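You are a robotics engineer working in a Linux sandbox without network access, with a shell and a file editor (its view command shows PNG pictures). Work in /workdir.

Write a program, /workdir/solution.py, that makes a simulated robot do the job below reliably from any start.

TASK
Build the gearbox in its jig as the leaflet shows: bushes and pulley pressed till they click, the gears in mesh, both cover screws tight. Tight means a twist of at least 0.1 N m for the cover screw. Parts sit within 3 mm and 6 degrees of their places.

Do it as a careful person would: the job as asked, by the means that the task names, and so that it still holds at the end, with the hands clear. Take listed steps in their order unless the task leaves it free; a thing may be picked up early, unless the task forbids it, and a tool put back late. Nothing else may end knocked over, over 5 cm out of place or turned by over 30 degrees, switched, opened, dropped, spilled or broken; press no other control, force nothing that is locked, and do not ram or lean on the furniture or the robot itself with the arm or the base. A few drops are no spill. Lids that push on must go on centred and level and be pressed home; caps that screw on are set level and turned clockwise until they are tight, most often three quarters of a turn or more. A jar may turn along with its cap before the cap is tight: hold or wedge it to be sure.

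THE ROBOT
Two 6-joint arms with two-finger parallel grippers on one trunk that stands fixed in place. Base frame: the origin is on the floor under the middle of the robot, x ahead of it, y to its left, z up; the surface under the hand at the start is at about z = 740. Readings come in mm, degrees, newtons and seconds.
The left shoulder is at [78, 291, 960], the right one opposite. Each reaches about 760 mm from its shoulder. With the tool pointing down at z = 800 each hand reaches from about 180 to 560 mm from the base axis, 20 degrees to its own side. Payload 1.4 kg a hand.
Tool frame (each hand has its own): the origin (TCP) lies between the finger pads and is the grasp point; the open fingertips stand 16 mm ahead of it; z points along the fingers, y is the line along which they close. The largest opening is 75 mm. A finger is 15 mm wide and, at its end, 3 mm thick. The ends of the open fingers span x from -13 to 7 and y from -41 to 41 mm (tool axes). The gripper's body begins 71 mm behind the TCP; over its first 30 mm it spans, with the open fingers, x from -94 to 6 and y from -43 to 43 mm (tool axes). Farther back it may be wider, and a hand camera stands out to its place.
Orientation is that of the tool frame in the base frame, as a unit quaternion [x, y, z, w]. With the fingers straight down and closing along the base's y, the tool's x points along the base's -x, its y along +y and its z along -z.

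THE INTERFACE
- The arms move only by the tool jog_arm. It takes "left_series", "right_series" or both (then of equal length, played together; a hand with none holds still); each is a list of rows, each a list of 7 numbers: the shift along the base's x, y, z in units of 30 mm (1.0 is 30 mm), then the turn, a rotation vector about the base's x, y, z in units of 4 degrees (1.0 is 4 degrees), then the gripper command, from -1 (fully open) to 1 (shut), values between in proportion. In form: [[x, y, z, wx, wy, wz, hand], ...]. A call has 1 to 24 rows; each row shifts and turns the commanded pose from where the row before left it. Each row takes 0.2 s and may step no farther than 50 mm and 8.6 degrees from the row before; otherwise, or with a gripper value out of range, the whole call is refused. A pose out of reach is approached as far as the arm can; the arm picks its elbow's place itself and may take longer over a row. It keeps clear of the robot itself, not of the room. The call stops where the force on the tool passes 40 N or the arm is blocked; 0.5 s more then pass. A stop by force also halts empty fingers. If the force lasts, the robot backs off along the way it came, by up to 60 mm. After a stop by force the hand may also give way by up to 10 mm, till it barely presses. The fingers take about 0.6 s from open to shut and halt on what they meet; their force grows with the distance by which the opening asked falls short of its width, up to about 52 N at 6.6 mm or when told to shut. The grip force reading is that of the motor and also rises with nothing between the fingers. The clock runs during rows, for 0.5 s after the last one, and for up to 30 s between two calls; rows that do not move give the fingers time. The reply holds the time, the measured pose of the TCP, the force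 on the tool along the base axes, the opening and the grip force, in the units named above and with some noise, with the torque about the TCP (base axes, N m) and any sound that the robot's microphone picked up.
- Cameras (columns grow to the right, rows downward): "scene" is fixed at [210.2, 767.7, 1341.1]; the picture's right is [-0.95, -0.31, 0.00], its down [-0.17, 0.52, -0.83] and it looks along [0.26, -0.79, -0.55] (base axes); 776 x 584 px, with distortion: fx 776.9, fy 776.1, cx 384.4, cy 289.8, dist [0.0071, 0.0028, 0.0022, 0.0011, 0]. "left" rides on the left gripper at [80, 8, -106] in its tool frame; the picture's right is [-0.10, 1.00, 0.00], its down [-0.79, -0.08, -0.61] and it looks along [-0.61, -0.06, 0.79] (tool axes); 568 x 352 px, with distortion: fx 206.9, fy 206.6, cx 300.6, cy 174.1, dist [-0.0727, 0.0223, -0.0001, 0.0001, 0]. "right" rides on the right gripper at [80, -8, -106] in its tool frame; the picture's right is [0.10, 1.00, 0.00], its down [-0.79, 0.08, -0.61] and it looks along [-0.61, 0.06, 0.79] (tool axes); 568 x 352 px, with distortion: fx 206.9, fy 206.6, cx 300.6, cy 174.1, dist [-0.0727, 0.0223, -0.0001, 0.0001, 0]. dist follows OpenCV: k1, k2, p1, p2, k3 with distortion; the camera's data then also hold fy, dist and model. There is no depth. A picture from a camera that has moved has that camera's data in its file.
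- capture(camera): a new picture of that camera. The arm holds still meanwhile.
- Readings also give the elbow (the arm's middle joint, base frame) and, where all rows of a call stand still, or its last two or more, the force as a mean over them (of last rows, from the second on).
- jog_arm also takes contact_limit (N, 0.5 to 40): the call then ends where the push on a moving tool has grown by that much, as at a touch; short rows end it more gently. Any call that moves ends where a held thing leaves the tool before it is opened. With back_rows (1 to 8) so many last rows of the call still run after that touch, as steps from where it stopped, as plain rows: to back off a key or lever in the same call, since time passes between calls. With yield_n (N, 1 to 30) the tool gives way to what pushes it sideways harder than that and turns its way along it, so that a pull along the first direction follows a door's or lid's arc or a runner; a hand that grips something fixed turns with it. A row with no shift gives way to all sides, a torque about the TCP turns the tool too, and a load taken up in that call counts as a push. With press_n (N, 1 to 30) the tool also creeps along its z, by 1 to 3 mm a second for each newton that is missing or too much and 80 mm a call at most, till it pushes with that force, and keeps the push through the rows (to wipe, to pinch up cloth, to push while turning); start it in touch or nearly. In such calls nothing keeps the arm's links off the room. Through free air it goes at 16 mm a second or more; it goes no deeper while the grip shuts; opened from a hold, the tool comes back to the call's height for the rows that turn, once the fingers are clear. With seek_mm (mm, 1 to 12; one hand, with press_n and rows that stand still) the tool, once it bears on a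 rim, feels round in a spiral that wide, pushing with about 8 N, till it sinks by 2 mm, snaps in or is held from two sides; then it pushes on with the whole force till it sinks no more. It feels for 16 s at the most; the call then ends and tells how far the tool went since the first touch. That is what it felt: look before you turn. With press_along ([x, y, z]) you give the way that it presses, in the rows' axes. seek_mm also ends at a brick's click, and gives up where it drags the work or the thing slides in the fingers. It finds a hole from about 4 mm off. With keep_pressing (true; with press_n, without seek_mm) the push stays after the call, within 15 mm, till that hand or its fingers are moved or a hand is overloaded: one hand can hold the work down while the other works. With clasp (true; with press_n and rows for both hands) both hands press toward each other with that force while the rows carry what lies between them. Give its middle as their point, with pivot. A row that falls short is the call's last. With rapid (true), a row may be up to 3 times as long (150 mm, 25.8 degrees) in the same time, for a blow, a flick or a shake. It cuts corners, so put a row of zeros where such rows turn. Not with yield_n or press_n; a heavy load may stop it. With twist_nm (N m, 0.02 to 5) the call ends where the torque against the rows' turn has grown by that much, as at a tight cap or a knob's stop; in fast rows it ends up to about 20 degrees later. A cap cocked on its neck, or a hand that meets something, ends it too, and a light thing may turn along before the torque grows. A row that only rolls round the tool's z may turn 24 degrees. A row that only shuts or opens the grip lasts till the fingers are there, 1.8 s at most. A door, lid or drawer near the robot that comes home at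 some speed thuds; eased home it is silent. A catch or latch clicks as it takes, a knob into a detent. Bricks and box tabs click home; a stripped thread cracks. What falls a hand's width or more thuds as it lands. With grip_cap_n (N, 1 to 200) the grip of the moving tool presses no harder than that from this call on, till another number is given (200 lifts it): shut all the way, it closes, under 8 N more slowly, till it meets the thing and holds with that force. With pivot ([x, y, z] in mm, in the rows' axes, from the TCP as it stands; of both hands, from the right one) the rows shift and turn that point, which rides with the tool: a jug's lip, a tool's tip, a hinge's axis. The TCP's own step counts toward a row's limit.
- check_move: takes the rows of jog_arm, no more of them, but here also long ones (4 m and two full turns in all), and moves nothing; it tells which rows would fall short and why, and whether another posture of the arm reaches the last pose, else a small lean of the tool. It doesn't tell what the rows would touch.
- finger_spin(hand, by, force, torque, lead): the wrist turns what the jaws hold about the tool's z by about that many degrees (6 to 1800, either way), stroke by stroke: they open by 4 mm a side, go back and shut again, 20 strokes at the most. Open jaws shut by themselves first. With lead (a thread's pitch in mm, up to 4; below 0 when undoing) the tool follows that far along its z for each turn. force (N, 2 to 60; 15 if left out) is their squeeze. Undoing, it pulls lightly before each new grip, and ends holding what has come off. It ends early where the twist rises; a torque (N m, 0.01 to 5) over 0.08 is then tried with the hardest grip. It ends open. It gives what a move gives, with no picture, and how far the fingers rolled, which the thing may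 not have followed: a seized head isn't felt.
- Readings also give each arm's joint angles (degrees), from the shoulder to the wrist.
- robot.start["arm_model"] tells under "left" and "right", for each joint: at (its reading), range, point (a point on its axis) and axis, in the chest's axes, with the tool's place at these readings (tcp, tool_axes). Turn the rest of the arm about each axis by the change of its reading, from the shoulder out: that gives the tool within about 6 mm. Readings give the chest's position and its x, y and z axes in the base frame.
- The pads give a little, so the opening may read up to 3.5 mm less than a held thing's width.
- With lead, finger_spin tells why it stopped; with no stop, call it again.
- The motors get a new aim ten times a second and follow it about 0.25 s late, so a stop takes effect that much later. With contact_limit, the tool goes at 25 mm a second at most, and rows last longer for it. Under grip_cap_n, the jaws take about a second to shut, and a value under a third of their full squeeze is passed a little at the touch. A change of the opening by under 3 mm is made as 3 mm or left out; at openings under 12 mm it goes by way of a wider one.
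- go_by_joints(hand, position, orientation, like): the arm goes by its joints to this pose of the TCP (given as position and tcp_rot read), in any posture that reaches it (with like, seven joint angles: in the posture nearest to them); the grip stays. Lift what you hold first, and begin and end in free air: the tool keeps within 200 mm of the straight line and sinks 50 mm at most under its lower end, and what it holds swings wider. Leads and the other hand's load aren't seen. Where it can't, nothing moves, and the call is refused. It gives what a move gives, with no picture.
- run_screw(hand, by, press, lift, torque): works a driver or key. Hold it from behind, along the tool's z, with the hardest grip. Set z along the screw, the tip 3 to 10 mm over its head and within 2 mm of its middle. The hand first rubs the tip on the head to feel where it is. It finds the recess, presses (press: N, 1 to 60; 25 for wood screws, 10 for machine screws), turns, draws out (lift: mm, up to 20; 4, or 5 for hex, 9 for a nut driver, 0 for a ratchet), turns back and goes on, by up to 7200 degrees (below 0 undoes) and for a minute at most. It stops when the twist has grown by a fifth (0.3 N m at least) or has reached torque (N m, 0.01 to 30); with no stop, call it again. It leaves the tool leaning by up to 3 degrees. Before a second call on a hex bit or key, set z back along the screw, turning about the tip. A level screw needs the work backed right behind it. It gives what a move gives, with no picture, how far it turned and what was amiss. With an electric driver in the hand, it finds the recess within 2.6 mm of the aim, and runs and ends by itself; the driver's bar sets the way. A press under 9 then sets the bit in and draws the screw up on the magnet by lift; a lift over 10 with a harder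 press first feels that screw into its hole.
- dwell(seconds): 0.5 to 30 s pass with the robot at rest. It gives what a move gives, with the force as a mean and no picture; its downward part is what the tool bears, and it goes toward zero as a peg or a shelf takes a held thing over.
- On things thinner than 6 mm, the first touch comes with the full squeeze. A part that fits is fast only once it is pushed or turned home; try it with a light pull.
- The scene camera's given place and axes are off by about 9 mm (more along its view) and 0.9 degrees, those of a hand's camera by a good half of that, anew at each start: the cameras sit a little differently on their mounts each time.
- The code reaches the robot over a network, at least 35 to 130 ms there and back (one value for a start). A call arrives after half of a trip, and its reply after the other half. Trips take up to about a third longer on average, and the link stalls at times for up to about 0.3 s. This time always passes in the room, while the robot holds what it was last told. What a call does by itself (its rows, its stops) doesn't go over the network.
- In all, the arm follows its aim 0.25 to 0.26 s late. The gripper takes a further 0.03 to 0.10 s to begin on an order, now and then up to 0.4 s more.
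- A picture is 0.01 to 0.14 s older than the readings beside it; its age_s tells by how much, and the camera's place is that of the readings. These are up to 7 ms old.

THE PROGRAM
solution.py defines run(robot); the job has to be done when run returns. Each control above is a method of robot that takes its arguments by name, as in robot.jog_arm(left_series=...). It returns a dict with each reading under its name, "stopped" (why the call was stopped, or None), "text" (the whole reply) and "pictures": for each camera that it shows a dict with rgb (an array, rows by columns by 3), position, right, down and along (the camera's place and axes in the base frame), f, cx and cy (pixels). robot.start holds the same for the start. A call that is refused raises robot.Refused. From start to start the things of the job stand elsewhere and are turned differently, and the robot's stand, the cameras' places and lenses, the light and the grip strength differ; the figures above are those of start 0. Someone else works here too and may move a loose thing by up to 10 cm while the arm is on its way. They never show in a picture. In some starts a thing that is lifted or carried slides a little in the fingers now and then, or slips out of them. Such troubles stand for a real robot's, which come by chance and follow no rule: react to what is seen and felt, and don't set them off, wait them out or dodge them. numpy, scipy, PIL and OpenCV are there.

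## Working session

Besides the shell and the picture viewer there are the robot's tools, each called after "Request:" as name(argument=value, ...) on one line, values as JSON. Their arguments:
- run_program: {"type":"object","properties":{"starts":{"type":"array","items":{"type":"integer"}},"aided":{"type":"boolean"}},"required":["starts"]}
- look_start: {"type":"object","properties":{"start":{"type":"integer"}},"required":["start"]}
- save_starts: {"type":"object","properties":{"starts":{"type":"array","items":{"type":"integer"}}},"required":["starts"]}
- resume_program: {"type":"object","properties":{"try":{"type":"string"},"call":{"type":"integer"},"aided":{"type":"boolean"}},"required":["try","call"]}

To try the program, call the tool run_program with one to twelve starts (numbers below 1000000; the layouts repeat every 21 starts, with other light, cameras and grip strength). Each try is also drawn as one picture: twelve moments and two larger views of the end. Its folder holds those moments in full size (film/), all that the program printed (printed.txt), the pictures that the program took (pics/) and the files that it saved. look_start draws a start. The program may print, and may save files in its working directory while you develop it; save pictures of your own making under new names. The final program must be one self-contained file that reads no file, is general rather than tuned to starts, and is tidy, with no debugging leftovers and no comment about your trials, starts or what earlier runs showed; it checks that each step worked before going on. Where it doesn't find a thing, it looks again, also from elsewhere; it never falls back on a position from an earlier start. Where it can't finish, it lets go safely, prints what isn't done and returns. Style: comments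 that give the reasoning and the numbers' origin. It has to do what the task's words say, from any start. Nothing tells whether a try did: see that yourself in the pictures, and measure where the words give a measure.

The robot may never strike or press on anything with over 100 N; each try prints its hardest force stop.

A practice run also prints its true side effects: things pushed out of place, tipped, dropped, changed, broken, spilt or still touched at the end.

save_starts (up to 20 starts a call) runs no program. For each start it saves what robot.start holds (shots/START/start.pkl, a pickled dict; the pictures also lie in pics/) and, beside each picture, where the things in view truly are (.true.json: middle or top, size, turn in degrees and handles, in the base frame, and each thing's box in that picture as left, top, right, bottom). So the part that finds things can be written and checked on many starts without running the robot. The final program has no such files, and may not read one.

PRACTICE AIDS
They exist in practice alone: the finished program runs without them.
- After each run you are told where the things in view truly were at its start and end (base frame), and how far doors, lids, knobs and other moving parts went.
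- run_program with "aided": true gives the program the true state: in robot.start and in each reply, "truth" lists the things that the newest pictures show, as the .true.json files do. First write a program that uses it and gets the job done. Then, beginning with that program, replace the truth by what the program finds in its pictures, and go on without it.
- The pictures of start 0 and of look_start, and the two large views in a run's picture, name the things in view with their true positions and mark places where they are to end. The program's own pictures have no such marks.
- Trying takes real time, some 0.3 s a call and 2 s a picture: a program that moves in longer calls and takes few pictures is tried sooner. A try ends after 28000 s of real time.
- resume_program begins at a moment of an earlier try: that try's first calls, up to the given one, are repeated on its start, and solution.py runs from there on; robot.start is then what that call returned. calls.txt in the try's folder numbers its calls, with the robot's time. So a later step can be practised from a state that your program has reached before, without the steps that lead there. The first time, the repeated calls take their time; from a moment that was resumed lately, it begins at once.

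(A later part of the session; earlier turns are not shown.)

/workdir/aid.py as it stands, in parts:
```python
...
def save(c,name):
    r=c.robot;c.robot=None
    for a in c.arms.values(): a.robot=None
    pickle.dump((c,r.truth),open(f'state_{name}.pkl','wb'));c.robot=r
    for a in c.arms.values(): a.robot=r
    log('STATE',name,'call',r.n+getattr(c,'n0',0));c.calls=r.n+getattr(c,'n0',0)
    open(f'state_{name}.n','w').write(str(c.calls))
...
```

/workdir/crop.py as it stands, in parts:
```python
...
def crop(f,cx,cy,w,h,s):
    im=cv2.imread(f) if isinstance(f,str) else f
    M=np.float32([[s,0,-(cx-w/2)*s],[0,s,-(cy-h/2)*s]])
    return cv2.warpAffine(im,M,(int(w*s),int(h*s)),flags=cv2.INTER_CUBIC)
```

Request:
run_program(starts=[300,301,302,303,304,305,306,307,308,309,310,311])

```text
start 300: the program ran to its end; ended at 1447 s after 901 calls; force stops 0; side effects: none; picture: runs/044_start300/film.png
truly, at the start (base frame, mm): gearbox case middle [342.0, 228.0, 753.0], turned -92.0 degrees; stepped shaft middle [330.0, -160.0, 774.0], turned -90.0 degrees; short shaft middle [365.0, -160.0, 767.0], turned -90.0 degrees; black shaft middle [400.0, -160.0, 777.0], turned -90.0 degrees; brass pinion middle [307.0, -102.0, 753.0], turned -22.0 degrees; cream double gear middle [359.0, 41.0, 753.0], turned 25.0 degrees; gear spacer middle [595.0, -30.0, 744.0], turned 67.0 degrees; blue gear middle [310.0, -211.0, 748.0], turned 26.0 degrees; gearbox cover middle [428.0, 265.0, 751.0], turned -88.0 degrees; flanged bush middle [284.0, 319.0, 747.0], turned -161.0 degrees; flanged bush middle [293.0, 42.0, 747.0], turned -99.0 degrees; flanged bush middle [569.0, 91.0, 747.0], turned 134.0 degrees; cover screw middle [406.0, 155.0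, 744.0], turned 92.0 degrees; cover screw middle [446.0, -90.0, 744.0], turned 135.0 degrees; red pulley middle [526.0, 198.0, 747.0], turned -62.0 degrees; long socket screw middle [334.0, -272.0, 806.0], turned -90.0 degrees
truly, at the end (base frame, mm): gearbox case middle [490.0, 40.0, 763.0], turned -90.0 degrees; short shaft middle [490.0, 40.0, 775.0], turned -61.0 degrees; black shaft middle [490.0, 9.0, 785.0], turned -87.0 degrees; brass pinion middle [490.0, 73.0, 779.0], turned 27.0 degrees; cream double gear middle [490.0, 41.0, 779.0], turned 80.0 degrees; blue gear middle [490.0, 9.0, 784.0], turned 22.0 degrees; gearbox cover middle [490.0, 41.0, 787.0], turned -91.0 degrees; flanged bush middle [490.0, 72.0, 759.0], turned 128.0 degrees; cover screw middle [490.0, 105.0, 786.0], turned -14.0 degrees; cover screw middle [490.0, -25.0, 786.0], turned -30.0 degrees; red pulley middle [490.0, 73.0, 808.0], turned -78.0 degrees; guide column middle [335.0, -340.0, 794.0], turned -90.0 degrees; long socket screw middle [334.0, -272.0, 806.0], turned -90.0 degrees; long socket screw middle [366.0, -272.0, 806.0], turned -90.0 degrees; blue hex key middle [426.0, -272.0, 797.0], turned -90.0 degrees; guide column middle [380.0, -340.0, 794.0], turned -90.0 degrees
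Trying again: the hand does not get to the blue gear.
The gearbox is built.

start 301: the program ran to its end; ended at 1703 s after 1094 calls; force stops 0; side effects: none; picture: runs/044_start301/film.png
truly, at the start (base frame, mm): gearbox case middle [446.0, 117.0, 753.0], turned -89.0 degrees; stepped shaft middle [430.0, -260.0, 774.0], turned -90.0 degrees; short shaft middle [465.0, -260.0, 767.0], turned -90.0 degrees; black shaft middle [500.0, -260.0, 777.0], turned -90.0 degrees; brass pinion middle [711.0, -53.0, 753.0], turned -54.0 degrees; cream double gear middle [405.0, -107.0, 753.0], turned -6.0 degrees; gear spacer middle [376.0, 97.0, 744.0], turned 28.0 degrees; blue gear middle [483.0, -109.0, 748.0], turned -72.0 degrees; gearbox cover middle [539.0, 155.0, 751.0], turned -76.0 degrees; flanged bush middle [377.0, 206.0, 747.0], turned 50.0 degrees; flanged bush middle [410.0, -212.0, 747.0], turned 25.0 degrees; cover screw middle [453.0, -223.0, 744.0], turned 179.0 degrees; cover screw middle [500.0, -32.0, 744.0], turned 167.0 degrees; red pulley middle [677.0, 59.0, 747.0], turned -68.0 degrees; guide column middle [435.0, -440.0, 794.0], turned -90.0 degrees; long socket screw middle [434.0, -372.0, 806.0], turned -90.0 degrees
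truly, at the end (base frame, mm): gearbox case middle [590.0, -60.0, 763.0], turned -90.0 degrees; stepped shaft middle [590.0, -29.0, 782.0], turned -71.0 degrees; short shaft middle [590.0, -60.0, 775.0], turned -81.0 degrees; black shaft middle [591.0, -92.0, 785.0], turned -81.0 degrees; brass pinion middle [590.0, -29.0, 779.0], turned -79.0 degrees; cream double gear middle [590.0, -60.0, 779.0], turned -35.0 degrees; blue gear middle [591.0, -92.0, 784.0], turned -87.0 degrees; gearbox cover middle [591.0, -61.0, 787.0], turned 90.0 degrees; flanged bush middle [590.0, -92.0, 759.0], turned 1.0 degrees; flanged bush middle [590.0, -28.0, 759.0], turned 40.0 degrees; cover screw middle [590.0, -125.0, 786.0], turned -5.0 degrees; cover screw middle [590.0, 5.0, 786.0], turned -4.0 degrees; red pulley middle [590.0, -29.0, 808.0], turned -77.0 degrees; long socket screw middle [434.0, -372.0, 806.0], turned -90.0 degrees; long socket screw middle [466.0, -372.0, 806.0], turned -90.0 degrees; guide column middle [435.0, -440.0, 794.0], turned -90.0 degrees
Trying again: the hand does not get to the pinion.
Trying again: the hand does not get to the pinion.
The gearbox is built.

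start 302: the program ran to its end; ended at 1267 s after 770 calls; force stops 0; side effects: none; picture: runs/044_start302/film.png
truly, at the start (base frame, mm): gearbox case middle [339.0, 89.0, 753.0], turned -78.0 degrees; stepped shaft middle [330.0, -260.0, 774.0], turned -90.0 degrees; short shaft middle [365.0, -260.0, 767.0], turned -90.0 degrees; black shaft middle [400.0, -260.0, 777.0], turned -90.0 degrees; brass pinion middle [478.0, -212.0, 753.0], turned 94.0 degrees; cream double gear middle [339.0, -84.0, 753.0], turned 8.0 degrees; gear spacer middle [389.0, -129.0, 744.0], turned 1.0 degrees; blue gear middle [564.0, -4.0, 748.0], turned -79.0 degrees; gearbox cover middle [434.0, 143.0, 751.0], turned -92.0 degrees; flanged bush middle [413.0, -196.0, 747.0], turned 174.0 degrees; flanged bush middle [357.0, -185.0, 747.0], turned 146.0 degrees; flanged bush middle [565.0, 89.0, 747.0], turned 23.0 degrees; cover screw middle [348.0, -315.0, 744.0], turned 127.0 degrees; cover screw middle [314.0, -220.0, 744.0], turned 143.0 degrees; red pulley middle [503.0, 97.0, 747.0], turned 104.0 degrees; long socket screw middle [334.0, -372.0, 806.0], turned -90.0 degrees
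truly, at the end (base frame, mm): gearbox case middle [490.0, -60.0, 763.0], turned -90.0 degrees; short shaft middle [490.0, -60.0, 775.0], turned -61.0 degrees; black shaft middle [490.0, -92.0, 785.0], turned -69.0 degrees; brass pinion middle [490.0, -28.0, 779.0], turned 99.0 degrees; cream double gear middle [490.0, -60.0, 779.0], turned -36.0 degrees; blue gear middle [490.0, -92.0, 784.0], turned -100.0 degrees; gearbox cover middle [490.0, -60.0, 787.0], turned -91.0 degrees; flanged bush middle [490.0, -28.0, 759.0], turned 9.0 degrees; cover screw middle [490.0, -125.0, 786.0], turned -32.0 degrees; cover screw middle [490.0, 5.0, 786.0], turned 6.0 degrees; red pulley middle [490.0, -28.0, 808.0], turned 81.0 degrees; blue hex key middle [426.0, -372.0, 797.0], turned -90.0 degrees; long socket screw middle [334.0, -372.0, 806.0], turned -90.0 degrees; long socket screw middle [366.0, -372.0, 806.0], turned -90.0 degrees; guide column middle [335.0, -440.0, 794.0], turned -90.0 degrees; guide column middle [380.0, -440.0, 794.0], turned -90.0 degrees
Trying again: the screw is no longer where it was.
The gearbox is built.

start 303: the program ran to its end; ended at 1493 s after 933 calls; force stops 0; side effects: none; picture: runs/044_start303/film.png
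truly, at the start (base frame, mm): gearbox case middle [430.0, 182.0, 753.0], turned -84.0 degrees; stepped shaft middle [380.0, -210.0, 774.0], turned -90.0 degrees; short shaft middle [415.0, -210.0, 767.0], turned -90.0 degrees; black shaft middle [450.0, -210.0, 777.0], turned -90.0 degrees; brass pinion middle [346.0, -169.0, 753.0], turned 50.0 degrees; cream double gear middle [428.0, -62.0, 753.0], turned 15.0 degrees; gear spacer middle [631.0, 64.0, 744.0], turned 119.0 degrees; blue gear middle [438.0, -146.0, 748.0], turned -65.0 degrees; gearbox cover middle [560.0, 214.0, 751.0], turned -19.0 degrees; flanged bush middle [505.0, 138.0, 747.0], turned 24.0 degrees; flanged bush middle [342.0, 93.0, 747.0], turned 82.0 degrees; flanged bush middle [414.0, -269.0, 747.0], turned 140.0 degrees; cover screw middle [520.0, -286.0, 744.0], turned 20.0 degrees; cover screw middle [613.0, -93.0, 744.0], turned -38.0 degrees; red pulley middle [542.0, -151.0, 747.0], turned 71.0 degrees; long socket screw middle [384.0, -322.0, 806.0], turned -90.0 degrees
truly, at the end (base frame, mm): gearbox case middle [540.0, -10.0, 763.0], turned -90.0 degrees; stepped shaft middle [540.0, 22.0, 782.0], turned -56.0 degrees; short shaft middle [540.0, -10.0, 775.0], turned -82.0 degrees; black shaft middle [540.0, -42.0, 785.0], turned -83.0 degrees; brass pinion middle [540.0, 22.0, 779.0], turned 88.0 degrees; cream double gear middle [540.0, -10.0, 779.0], turned 57.0 degrees; gear spacer middle [540.0, -42.0, 771.0], turned 130.0 degrees; blue gear middle [540.0, -42.0, 784.0], turned -64.0 degrees; gearbox cover middle [540.0, -9.0, 787.0], turned -90.0 degrees; flanged bush middle [540.0, -42.0, 759.0], turned -95.0 degrees; cover screw middle [540.0, -75.0, 786.0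], turned 27.0 degrees; cover screw middle [540.0, 55.0, 786.0], turned -86.0 degrees; red pulley middle [540.0, 22.0, 808.0], turned 92.0 degrees; long socket screw middle [384.0, -322.0, 806.0], turned -90.0 degrees; long socket screw middle [416.0, -322.0, 806.0], turned -90.0 degrees; guide column middle [385.0, -390.0, 794.0], turned -90.0 degrees
Trying again: the cream gear is no longer where it was.
The gearbox is built.

start 304: the program ran to its end; ended at 1495 s after 945 calls; force stops 0; side effects: none; picture: runs/044_start304/film.png
truly, at the start (base frame, mm): gearbox case middle [460.0, 49.0, 753.0], turned -82.0 degrees; stepped shaft middle [430.0, -310.0, 774.0], turned -90.0 degrees; short shaft middle [465.0, -310.0, 767.0], turned -90.0 degrees; black shaft middle [500.0, -310.0, 777.0], turned -90.0 degrees; brass pinion middle [682.0, -147.0, 753.0], turned 140.0 degrees; cream double gear middle [425.0, -181.0, 753.0], turned 179.0 degrees; gear spacer middle [583.0, -262.0, 744.0], turned -51.0 degrees; blue gear middle [548.0, 96.0, 748.0], turned -38.0 degrees; gearbox cover middle [685.0, 129.0, 751.0], turned -5.0 degrees; flanged bush middle [407.0, -239.0, 747.0], turned -177.0 degrees; flanged bush middle [373.0, -10.0, 747.0], turned -66.0 degrees; flanged bush middle [675.0, 39.0, 747.0], turned -157.0 degrees; cover screw middle [457.0, -77.0, 744.0], turned -1.0 degrees; cover screw middle [402.0, -358.0, 744.0], turned 19.0 degrees; red pulley middle [494.0, -184.0, 747.0], turned -42.0 degrees; long socket screw middle [434.0, -422.0, 806.0], turned -90.0 degrees
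truly, at the end (base frame, mm): gearbox case middle [590.0, -110.0, 763.0], turned -90.0 degrees; stepped shaft middle [590.0, -78.0, 782.0], turned -70.0 degrees; short shaft middle [590.0, -110.0, 775.0], turned -68.0 degrees; black shaft middle [590.0, -142.0, 785.0], turned -68.0 degrees; brass pinion middle [590.0, -77.0, 779.0], turned 151.0 degrees; cream double gear middle [590.0, -109.0, 779.0], turned 151.0 degrees; blue gear middle [590.0, -141.0, 784.0], turned -67.0 degrees; gearbox cover middle [590.0, -109.0, 787.0], turned 90.0 degrees; cover screw middle [590.0, -45.0, 786.0], turned -48.0 degrees; cover screw middle [590.0, -175.0, 786.0], turned 17.0 degrees; red pulley middle [590.0, -77.0, 808.0], turned -34.0 degrees; long socket screw middle [434.0, -422.0, 806.0], turned -90.0 degrees; long socket screw middle [466.0, -422.0, 806.0], turned -90.0 degrees; blue hex key middle [526.0, -422.0, 797.0], turned -90.0 degrees; guide column middle [435.0, -490.0, 794.0], turned -90.0 degrees; guide column middle [480.0, -490.0, 794.0], turned -90.0 degrees
The gearbox is built.

start 305: the program ran to its end; ended at 1627 s after 1017 calls; force stops 0; side effects: none; picture: runs/044_start305/film.png
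truly, at the start (base frame, mm): gearbox case middle [367.0, 170.0, 753.0], turned -91.0 degrees; stepped shaft middle [380.0, -210.0, 774.0], turned -90.0 degrees; short shaft middle [415.0, -210.0, 767.0], turned -90.0 degrees; black shaft middle [450.0, -210.0, 777.0], turned -90.0 degrees; brass pinion middle [449.0, -107.0, 753.0], turned -174.0 degrees; cream double gear middle [390.0, -37.0, 753.0], turned 24.0 degrees; gear spacer middle [583.0, 92.0, 744.0], turned 108.0 degrees; blue gear middle [385.0, -273.0, 748.0], turned 70.0 degrees; gearbox cover middle [550.0, 223.0, 751.0], turned -5.0 degrees; flanged bush middle [340.0, -129.0, 747.0], turned -47.0 degrees; flanged bush middle [656.0, 56.0, 747.0], turned -168.0 degrees; flanged bush middle [547.0, -141.0, 747.0], turned -107.0 degrees; cover screw middle [661.0, -28.0, 744.0], turned -54.0 degrees; cover screw middle [535.0, -272.0, 744.0], turned 157.0 degrees; red pulley middle [652.0, 135.0, 747.0], turned 4.0 degrees; long socket screw middle [384.0, -322.0, 806.0], turned -90.0 degrees
truly, at the end (base frame, mm): gearbox case middle [540.0, -10.0, 763.0], turned -90.0 degrees; short shaft middle [540.0, -10.0, 775.0], turned -73.0 degrees; black shaft middle [540.0, -42.0, 785.0], turned -70.0 degrees; brass pinion middle [540.0, 22.0, 779.0], turned -150.0 degrees; cream double gear middle [540.0, -10.0, 779.0], turned 55.0 degrees; blue gear middle [540.0, -42.0, 784.0], turned 151.0 degrees; gearbox cover middle [540.0, -10.0, 787.0], turned -90.0 degrees; flanged bush middle [540.0, 22.0, 759.0], turned -157.0 degrees; cover screw middle [540.0, 55.0, 786.0], turned 31.0 degrees; cover screw middle [540.0, -75.0, 786.0], turned 32.0 degrees; red pulley middle [540.0, 22.0, 808.0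], turned -12.0 degrees; long socket screw middle [384.0, -322.0, 806.0], turned -90.0 degrees; long socket screw middle [416.0, -322.0, 806.0], turned -90.0 degrees; guide column middle [385.0, -390.0, 794.0], turned -90.0 degrees; blue hex key middle [476.0, -322.0, 797.0], turned -90.0 degrees; guide column middle [430.0, -390.0, 794.0], turned -90.0 degrees
Trying again: the blue gear is no longer where it was.
Trying again: the blue gear is no longer where it was.
The gearbox is built.

start 306: the program ran to its end; ended at 1536 s after 970 calls; force stops 0; side effects: none; picture: runs/044_start306/film.png
truly, at the start (base frame, mm): gearbox case middle [406.0, 268.0, 753.0], turned -93.0 degrees; stepped shaft middle [380.0, -160.0, 774.0], turned -90.0 degrees; short shaft middle [415.0, -160.0, 767.0], turned -90.0 degrees; black shaft middle [450.0, -160.0, 777.0], turned -90.0 degrees; brass pinion middle [616.0, 278.0, 753.0], turned -14.0 degrees; cream double gear middle [635.0, -9.0, 753.0], turned 122.0 degrees; gear spacer middle [455.0, 123.0, 744.0], turned -111.0 degrees; blue gear middle [454.0, 10.0, 748.0], turned -154.0 degrees; gearbox cover middle [493.0, 251.0, 751.0], turned -89.0 degrees; flanged bush middle [468.0, -68.0, 747.0], turned 86.0 degrees; flanged bush middle [640.0, 183.0, 747.0], turned -135.0 degrees; flanged bush middle [351.0, -26.0, 747.0], turned 166.0 degrees; cover screw middle [426.0, -100.0, 744.0], turned -167.0 degrees; cover screw middle [349.0, -108.0, 744.0], turned -169.0 degrees; red pulley middle [333.0, 160.0, 747.0], turned 121.0 degrees; long socket screw middle [384.0, -272.0, 806.0], turned -90.0 degrees
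truly, at the end (base frame, mm): gearbox case middle [540.0, 40.0, 763.0], turned -90.0 degrees; short shaft middle [540.0, 40.0, 775.0], turned -71.0 degrees; black shaft middle [540.0, 8.0, 785.0], turned -79.0 degrees; brass pinion middle [540.0, 72.0, 779.0], turned -36.0 degrees; cream double gear middle [540.0, 40.0, 779.0], turned 93.0 degrees; blue gear middle [540.0, 8.0, 784.0], turned -162.0 degrees; gearbox cover middle [540.0, 40.0, 787.0], turned -90.0 degrees; flanged bush middle [540.0, 72.0, 759.0], turned -136.0 degrees; cover screw middle [540.0, 105.0, 786.0], turned 57.0 degrees; cover screw middle [540.0, -25.0, 786.0], turned 39.0 degrees; red pulley middle [540.0, 72.0, 808.0], turned 142.0 degrees; guide column middle [385.0, -340.0, 794.0], turned -90.0 degrees; long socket screw middle [384.0, -272.0, 806.0], turned -90.0 degrees; long socket screw middle [416.0, -272.0, 806.0], turned -90.0 degrees; guide column middle [430.0, -340.0, 794.0], turned -90.0 degrees; blue hex key middle [476.0, -272.0, 797.0], turned -90.0 degrees
The gearbox is built.

start 307: the program ran to its end; ended at 1349 s after 829 calls; force stops 0; side effects: none; picture: runs/044_start307/film.png
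truly, at the start (base frame, mm): gearbox case middle [385.0, 130.0, 753.0], turned -90.0 degrees; stepped shaft middle [380.0, -260.0, 774.0], turned -90.0 degrees; short shaft middle [415.0, -260.0, 767.0], turned -90.0 degrees; black shaft middle [450.0, -260.0, 777.0], turned -90.0 degrees; brass pinion middle [633.0, -308.0, 753.0], turned 45.0 degrees; cream double gear middle [420.0, 0.0, 753.0], turned -45.0 degrees; gear spacer middle [338.0, -145.0, 744.0], turned 88.0 degrees; blue gear middle [410.0, -129.0, 748.0], turned -55.0 degrees; gearbox cover middle [508.0, 148.0, 751.0], turned -2.0 degrees; flanged bush middle [355.0, 16.0, 747.0], turned -114.0 degrees; flanged bush middle [320.0, 102.0, 747.0], turned 115.0 degrees; flanged bush middle [627.0, -23.0, 747.0], turned -132.0 degrees; cover screw middle [590.0, -263.0, 744.0], turned 84.0 degrees; cover screw middle [316.0, -239.0, 744.0], turned -90.0 degrees; red pulley middle [628.0, 61.0, 747.0], turned 154.0 degrees; long socket screw middle [384.0, -372.0, 806.0], turned -90.0 degrees
truly, at the end (base frame, mm): gearbox case middle [540.0, -60.0, 763.0], turned -90.0 degrees; short shaft middle [540.0, -60.0, 775.0], turned -69.0 degrees; black shaft middle [540.0, -92.0, 785.0], turned -71.0 degrees; brass pinion middle [540.0, -28.0, 779.0], turned 63.0 degrees; cream double gear middle [540.0, -60.0, 779.0], turned -79.0 degrees; blue gear middle [540.0, -92.0, 784.0], turned -59.0 degrees; gearbox cover middle [539.0, -60.0, 787.0], turned -90.0 degrees; flanged bush middle [540.0, -28.0, 759.0], turned 179.0 degrees; cover screw middle [540.0, 5.0, 786.0], turned 3.0 degrees; cover screw middle [540.0, -125.0, 786.0], turned -5.0 degrees; red pulley middle [540.0, -28.0, 808.0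], turned 143.0 degrees; long socket screw middle [384.0, -372.0, 806.0], turned -90.0 degrees; long socket screw middle [416.0, -372.0, 806.0], turned -90.0 degrees; blue hex key middle [476.0, -372.0, 797.0], turned -90.0 degrees; guide column middle [385.0, -440.0, 794.0], turned -90.0 degrees; guide column middle [430.0, -440.0, 794.0], turned -90.0 degrees
Trying again: the bush is no longer where it was.
The gearbox is built.

start 308: the program ran to its end; ended at 1296 s after 801 calls; force stops 0; side effects: none; picture: runs/044_start308/film.png
truly, at the start (base frame, mm): gearbox case middle [370.0, 74.0, 753.0], turned 80.0 degrees; stepped shaft middle [380.0, -310.0, 774.0], turned -90.0 degrees; short shaft middle [415.0, -310.0, 767.0], turned -90.0 degrees; black shaft middle [450.0, -310.0, 777.0], turned -90.0 degrees; brass pinion middle [427.0, -254.0, 753.0], turned -144.0 degrees; cream double gear middle [419.0, -176.0, 753.0], turned -93.0 degrees; gear spacer middle [327.0, -199.0, 744.0], turned 27.0 degrees; blue gear middle [536.0, -251.0, 748.0], turned 173.0 degrees; gearbox cover middle [518.0, 92.0, 751.0], turned -79.0 degrees; flanged bush middle [417.0, -123.0, 747.0], turned -80.0 degrees; flanged bush middle [567.0, -387.0, 747.0], turned 136.0 degrees; flanged bush middle [340.0, -238.0, 747.0], turned 95.0 degrees; cover screw middle [449.0, -32.0, 744.0], turned 43.0 degrees; cover screw middle [605.0, -95.0, 744.0], turned -156.0 degrees; red pulley middle [603.0, 120.0, 747.0], turned -17.0 degrees; long socket screw middle [384.0, -422.0, 806.0], turned -90.0 degrees
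truly, at the end (base frame, mm): gearbox case middle [540.0, -110.0, 763.0], turned 90.0 degrees; short shaft middle [539.0, -109.0, 775.0], turned -72.0 degrees; black shaft middle [539.0, -141.0, 785.0], turned -75.0 degrees; brass pinion middle [540.0, -77.0, 779.0], turned -142.0 degrees; cream double gear middle [539.0, -109.0, 779.0], turned -118.0 degrees; blue gear middle [539.0, -141.0, 784.0], turned 174.0 degrees; gearbox cover middle [539.0, -109.0, 787.0], turned -90.0 degrees; flanged bush middle [540.0, -78.0, 759.0], turned -79.0 degrees; cover screw middle [540.0, -45.0, 786.0], turned -31.0 degrees; cover screw middle [540.0, -175.0, 786.0], turned -37.0 degrees; red pulley middle [540.0, -77.0, 808.0], turned -36.0 degrees; long socket screw middle [384.0, -422.0, 806.0], turned -90.0 degrees; long socket screw middle [416.0, -422.0, 806.0], turned -90.0 degrees; blue hex key middle [476.0, -422.0, 797.0], turned -90.0 degrees; guide column middle [385.0, -490.0, 794.0], turned -90.0 degrees; guide column middle [430.0, -490.0, 794.0], turned -90.0 degrees
Trying again: the bush is no longer where it was.
The gearbox is built.

start 309: the program ran to its end; ended at 1726 s after 1134 calls; force stops 0; side effects: none; picture: runs/044_start309/film.png
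truly, at the start (base frame, mm): gearbox case middle [394.0, 191.0, 753.0], turned -25.0 degrees; stepped shaft middle [380.0, -160.0, 774.0], turned -90.0 degrees; short shaft middle [415.0, -160.0, 767.0], turned -90.0 degrees; black shaft middle [450.0, -160.0, 777.0], turned -90.0 degrees; brass pinion middle [480.0, -114.0, 753.0], turned 69.0 degrees; cream double gear middle [538.0, 190.0, 753.0], turned 41.0 degrees; gear spacer middle [371.0, -18.0, 744.0], turned 110.0 degrees; blue gear middle [532.0, -236.0, 748.0], turned 73.0 degrees; gearbox cover middle [507.0, 293.0, 751.0], turned 178.0 degrees; flanged bush middle [617.0, 234.0, 747.0], turned 49.0 degrees; flanged bush middle [424.0, 7.0, 747.0], turned -169.0 degrees; flanged bush middle [423.0, -84.0, 747.0], turned 116.0 degrees; cover screw middle [583.0, -172.0, 744.0], turned 173.0 degrees; cover screw middle [610.0, -238.0, 744.0], turned 175.0 degrees; red pulley middle [638.0, 88.0, 747.0], turned -29.0 degrees; guide column middle [385.0, -340.0, 794.0], turned -90.0 degrees
truly, at the end (base frame, mm): gearbox case middle [540.0, 40.0, 763.0], turned -90.0 degrees; short shaft middle [540.0, 39.0, 775.0], turned -67.0 degrees; black shaft middle [540.0, 7.0, 785.0], turned -78.0 degrees; brass pinion middle [541.0, 71.0, 779.0], turned 87.0 degrees; cream double gear middle [540.0, 39.0, 779.0], turned 42.0 degrees; blue gear middle [540.0, 7.0, 784.0], turned 168.0 degrees; gearbox cover middle [540.0, 39.0, 787.0], turned 89.0 degrees; flanged bush middle [540.0, 72.0, 759.0], turned -152.0 degrees; cover screw middle [540.0, 105.0, 786.0], turned -57.0 degrees; cover screw middle [540.0, -25.0, 786.0], turned -86.0 degrees; red pulley middle [541.0, 71.0, 808.0], turned -33.0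 degrees; guide column middle [385.0, -340.0, 794.0], turned -90.0 degrees; long socket screw middle [384.0, -272.0, 806.0], turned -90.0 degrees; long socket screw middle [416.0, -272.0, 806.0], turned -90.0 degrees; guide column middle [430.0, -340.0, 794.0], turned -90.0 degrees; blue hex key middle [476.0, -272.0, 797.0], turned -90.0 degrees
Trying again: the screw would not go in.
The gearbox is built.

start 310: the program ran to its end; ended at 1785 s after 1132 calls; force stops 0; side effects: none; picture: runs/044_start310/film.png
truly, at the start (base frame, mm): gearbox case middle [429.0, 146.0, 753.0], turned -93.0 degrees; stepped shaft middle [430.0, -260.0, 774.0], turned -90.0 degrees; short shaft middle [465.0, -260.0, 767.0], turned -90.0 degrees; black shaft middle [500.0, -260.0, 777.0], turned -90.0 degrees; brass pinion middle [479.0, -91.0, 753.0], turned 139.0 degrees; cream double gear middle [460.0, 18.0, 753.0], turned 153.0 degrees; gear spacer middle [461.0, -326.0, 744.0], turned -29.0 degrees; blue gear middle [488.0, -178.0, 748.0], turned 45.0 degrees; gearbox cover middle [537.0, 167.0, 751.0], turned -88.0 degrees; flanged bush middle [703.0, -64.0, 747.0], turned -115.0 degrees; flanged bush middle [544.0, -310.0, 747.0], turned -32.0 degrees; flanged bush middle [424.0, -42.0, 747.0], turned 48.0 degrees; cover screw middle [356.0, -132.0, 742.0], turned 165.0 degrees; cover screw middle [656.0, 19.0, 744.0], turned -39.0 degrees; red pulley middle [689.0, 157.0, 747.0], turned 72.0 degrees; long socket screw middle [434.0, -372.0, 806.0], turned -90.0 degrees
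truly, at the end (base frame, mm): gearbox case middle [590.0, -60.0, 763.0], turned -90.0 degrees; short shaft middle [590.0, -59.0, 775.0], turned -75.0 degrees; black shaft middle [590.0, -91.0, 785.0], turned -72.0 degrees; brass pinion middle [590.0, -27.0, 779.0], turned 124.0 degrees; cream double gear middle [590.0, -59.0, 779.0], turned 124.0 degrees; blue gear middle [590.0, -91.0, 784.0], turned 39.0 degrees; gearbox cover middle [590.0, -59.0, 787.0], turned -90.0 degrees; flanged bush middle [590.0, -28.0, 759.0], turned -125.0 degrees; cover screw middle [590.0, -125.0, 786.0], turned -57.0 degrees; cover screw middle [590.0, 5.0, 786.0], turned -57.0 degrees; red pulley middle [590.0, -27.0, 808.0], turned 53.0 degrees; long socket screw middle [434.0, -372.0, 806.0], turned -90.0 degrees; long socket screw middle [466.0, -372.0, 806.0], turned -90.0 degrees; guide column middle [435.0, -440.0, 794.0], turned -90.0 degrees; blue hex key middle [526.0, -372.0, 797.0], turned -90.0 degrees; guide column middle [480.0, -440.0, 794.0], turned -90.0 degrees
Trying again: the blue gear is no longer where it was.
Trying again: the cover sticks 21 mm above its place.
Trying again: the cover slipped out of the fingers.
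The gearbox is built.

start 311: the program ran to its end; ended at 1410 s after 868 calls; force stops 0; side effects: none; picture: runs/044_start311/film.png
truly, at the start (base frame, mm): gearbox case middle [314.0, 151.0, 753.0], turned -90.0 degrees; stepped shaft middle [330.0, -260.0, 774.0], turned -90.0 degrees; short shaft middle [365.0, -260.0, 767.0], turned -90.0 degrees; black shaft middle [400.0, -260.0, 777.0], turned -90.0 degrees; brass pinion middle [342.0, -75.0, 753.0], turned 143.0 degrees; cream double gear middle [333.0, -164.0, 753.0], turned -133.0 degrees; gear spacer middle [408.0, -171.0, 744.0], turned 63.0 degrees; blue gear middle [577.0, -47.0, 748.0], turned -101.0 degrees; gearbox cover middle [408.0, 142.0, 751.0], turned -86.0 degrees; flanged bush middle [494.0, 123.0, 747.0], turned -28.0 degrees; flanged bush middle [400.0, -299.0, 747.0], turned -127.0 degrees; flanged bush middle [371.0, -337.0, 747.0], turned -92.0 degrees; cover screw middle [470.0, -223.0, 744.0], turned 165.0 degrees; cover screw middle [547.0, -308.0, 744.0], turned 38.0 degrees; red pulley middle [617.0, 157.0, 747.0], turned 8.0 degrees; long socket screw middle [334.0, -372.0, 806.0], turned -90.0 degrees
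truly, at the end (base frame, mm): gearbox case middle [490.0, -60.0, 763.0], turned -90.0 degrees; short shaft middle [490.0, -60.0, 775.0], turned -61.0 degrees; black shaft middle [490.0, -92.0, 785.0], turned -76.0 degrees; brass pinion middle [490.0, -28.0, 779.0], turned 126.0 degrees; cream double gear middle [490.0, -60.0, 779.0], turned -179.0 degrees; blue gear middle [490.0, -92.0, 784.0], turned -126.0 degrees; gearbox cover middle [490.0, -60.0, 787.0], turned -91.0 degrees; flanged bush middle [490.0, -28.0, 759.0], turned -43.0 degrees; cover screw middle [490.0, 5.0, 786.0], turned 7.0 degrees; cover screw middle [490.0, -125.0, 786.0], turned -103.0 degrees; red pulley middle [490.0, -28.0, 808.0], turned -22.0 degrees; long socket screw middle [334.0, -372.0, 806.0], turned -90.0 degrees; blue hex key middle [426.0, -372.0, 797.0], turned -90.0 degrees; long socket screw middle [366.0, -372.0, 806.0], turned -90.0 degrees; guide column middle [335.0, -440.0, 794.0], turned -90.0 degrees; guide column middle [380.0, -440.0, 794.0], turned -90.0 degrees
The gearbox is built.
```

```bash
cd /workdir; cmp solution.py final_044.py && cmp solution.py runs/044_start300/solution.py && echo same; ls runs/044_start310 runs/044_start310/film; head -5 runs/044_start310/calls.txt | cut -c1-250; grep -n -i -E "snap|torque|twist" runs/044_start310/calls.txt | head -8 | cut -c1-250; python3 -c "
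from PIL import Image
import glob
for f in ['runs/044_start310/film.png']+sorted(glob.glob('runs/044_start310/film/*'))[-3:]: print(f,Image.open(f).size)"
```

```text
same
runs/044_start310:
calls.txt
film
film.png
pics
printed.txt
solution.py

runs/044_start310/film:
00_0s.png
01_53s.png
02_93s.png
03_178s.png
04_277s.png
05_427s.png
06_591s.png
07_817s.png
08_1007s.png
09_1243s.png
10_1451s.png
11_1785s.png
1 2.2 s jog_arm
2 4.9 s jog_arm
3 5.0 s capture
4 7.0 s jog_arm
5 7.1 s capture
runs/044_start310/film.png (1280, 1000)
runs/044_start310/film/09_1243s.png (640, 400)
runs/044_start310/film/10_1451s.png (640, 400)
runs/044_start310/film/11_1785s.png (640, 400)
```

View /workdir/runs/044_start310/film.png

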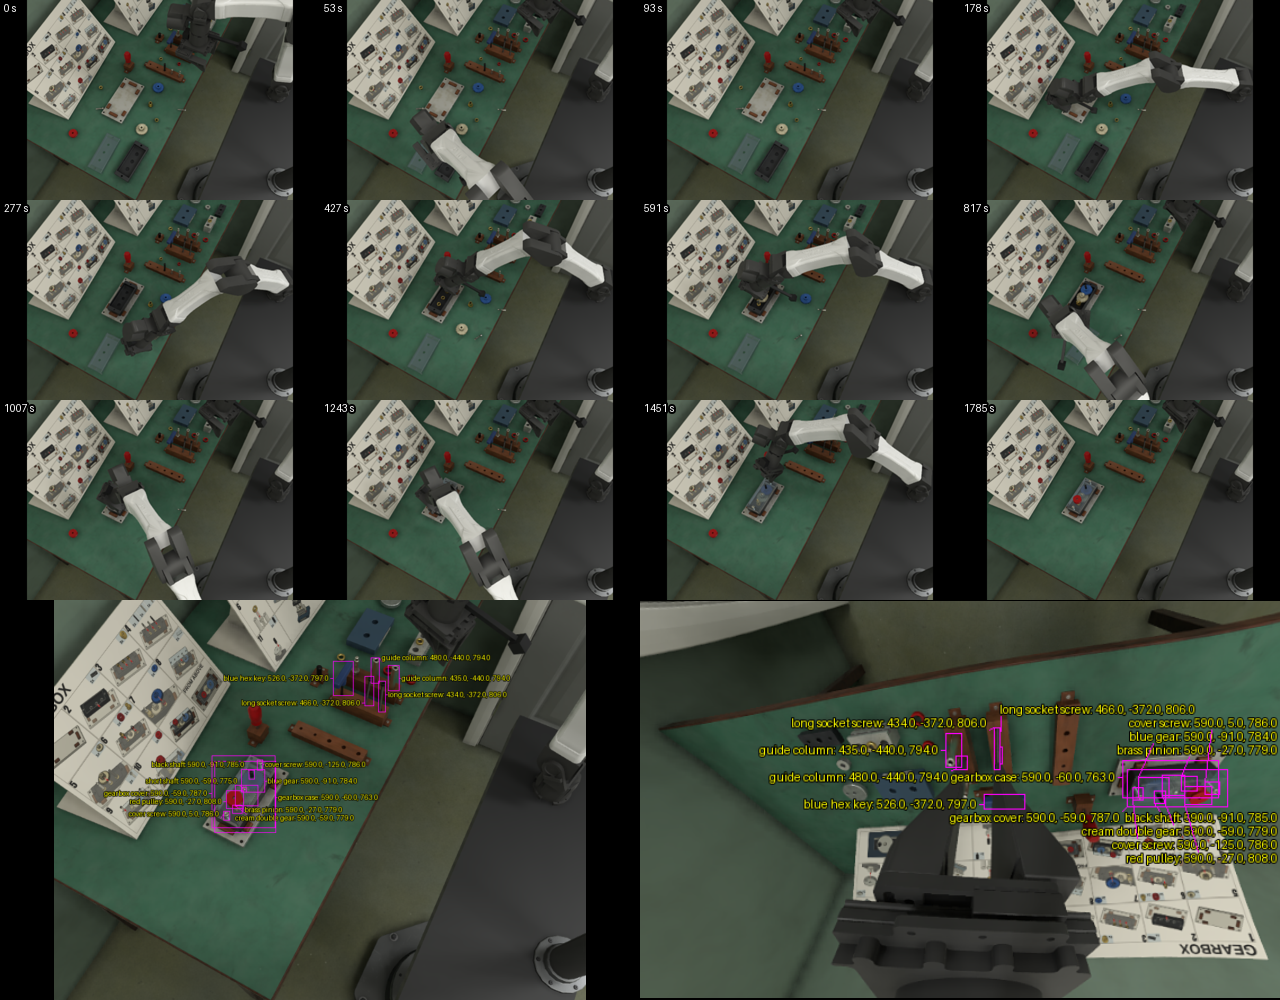

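```bash
cd /workdir && python3 - <<'E'
from PIL import Image, ImageDraw
import glob
W=Image.new('RGB',(1600,1200))
for i,s in enumerate(range(300,312)):
    f=sorted(glob.glob(f'runs/044_start{s}/film/*'))[-1]
    im=Image.open(f).convert('RGB').crop((90,10,490,410)); ImageDraw.Draw(im).text((4,4),str(s),fill='yellow')
    W.paste(im,(i%4*400,i//4*400))
W.save('v/end044.png')
W=Image.new('RGB',(568*3,352*4))
for i,s in enumerate(range(300,312)):
    fs=sorted(glob.glob(f'runs/044_start{s}/pics/*.png'),key=lambda f:int(f.split('/')[-1].split('_')[0]))
    im=Image.open(fs[-1]).convert('RGB'); ImageDraw.Draw(im).text((4,4),f'{s} {fs[-1].split("/")[-1]}',fill='yellow')
    W.paste(im,(i%3*568,i//3*352))
W.save('v/hand044.png')
E
```

```text
(no output)
```

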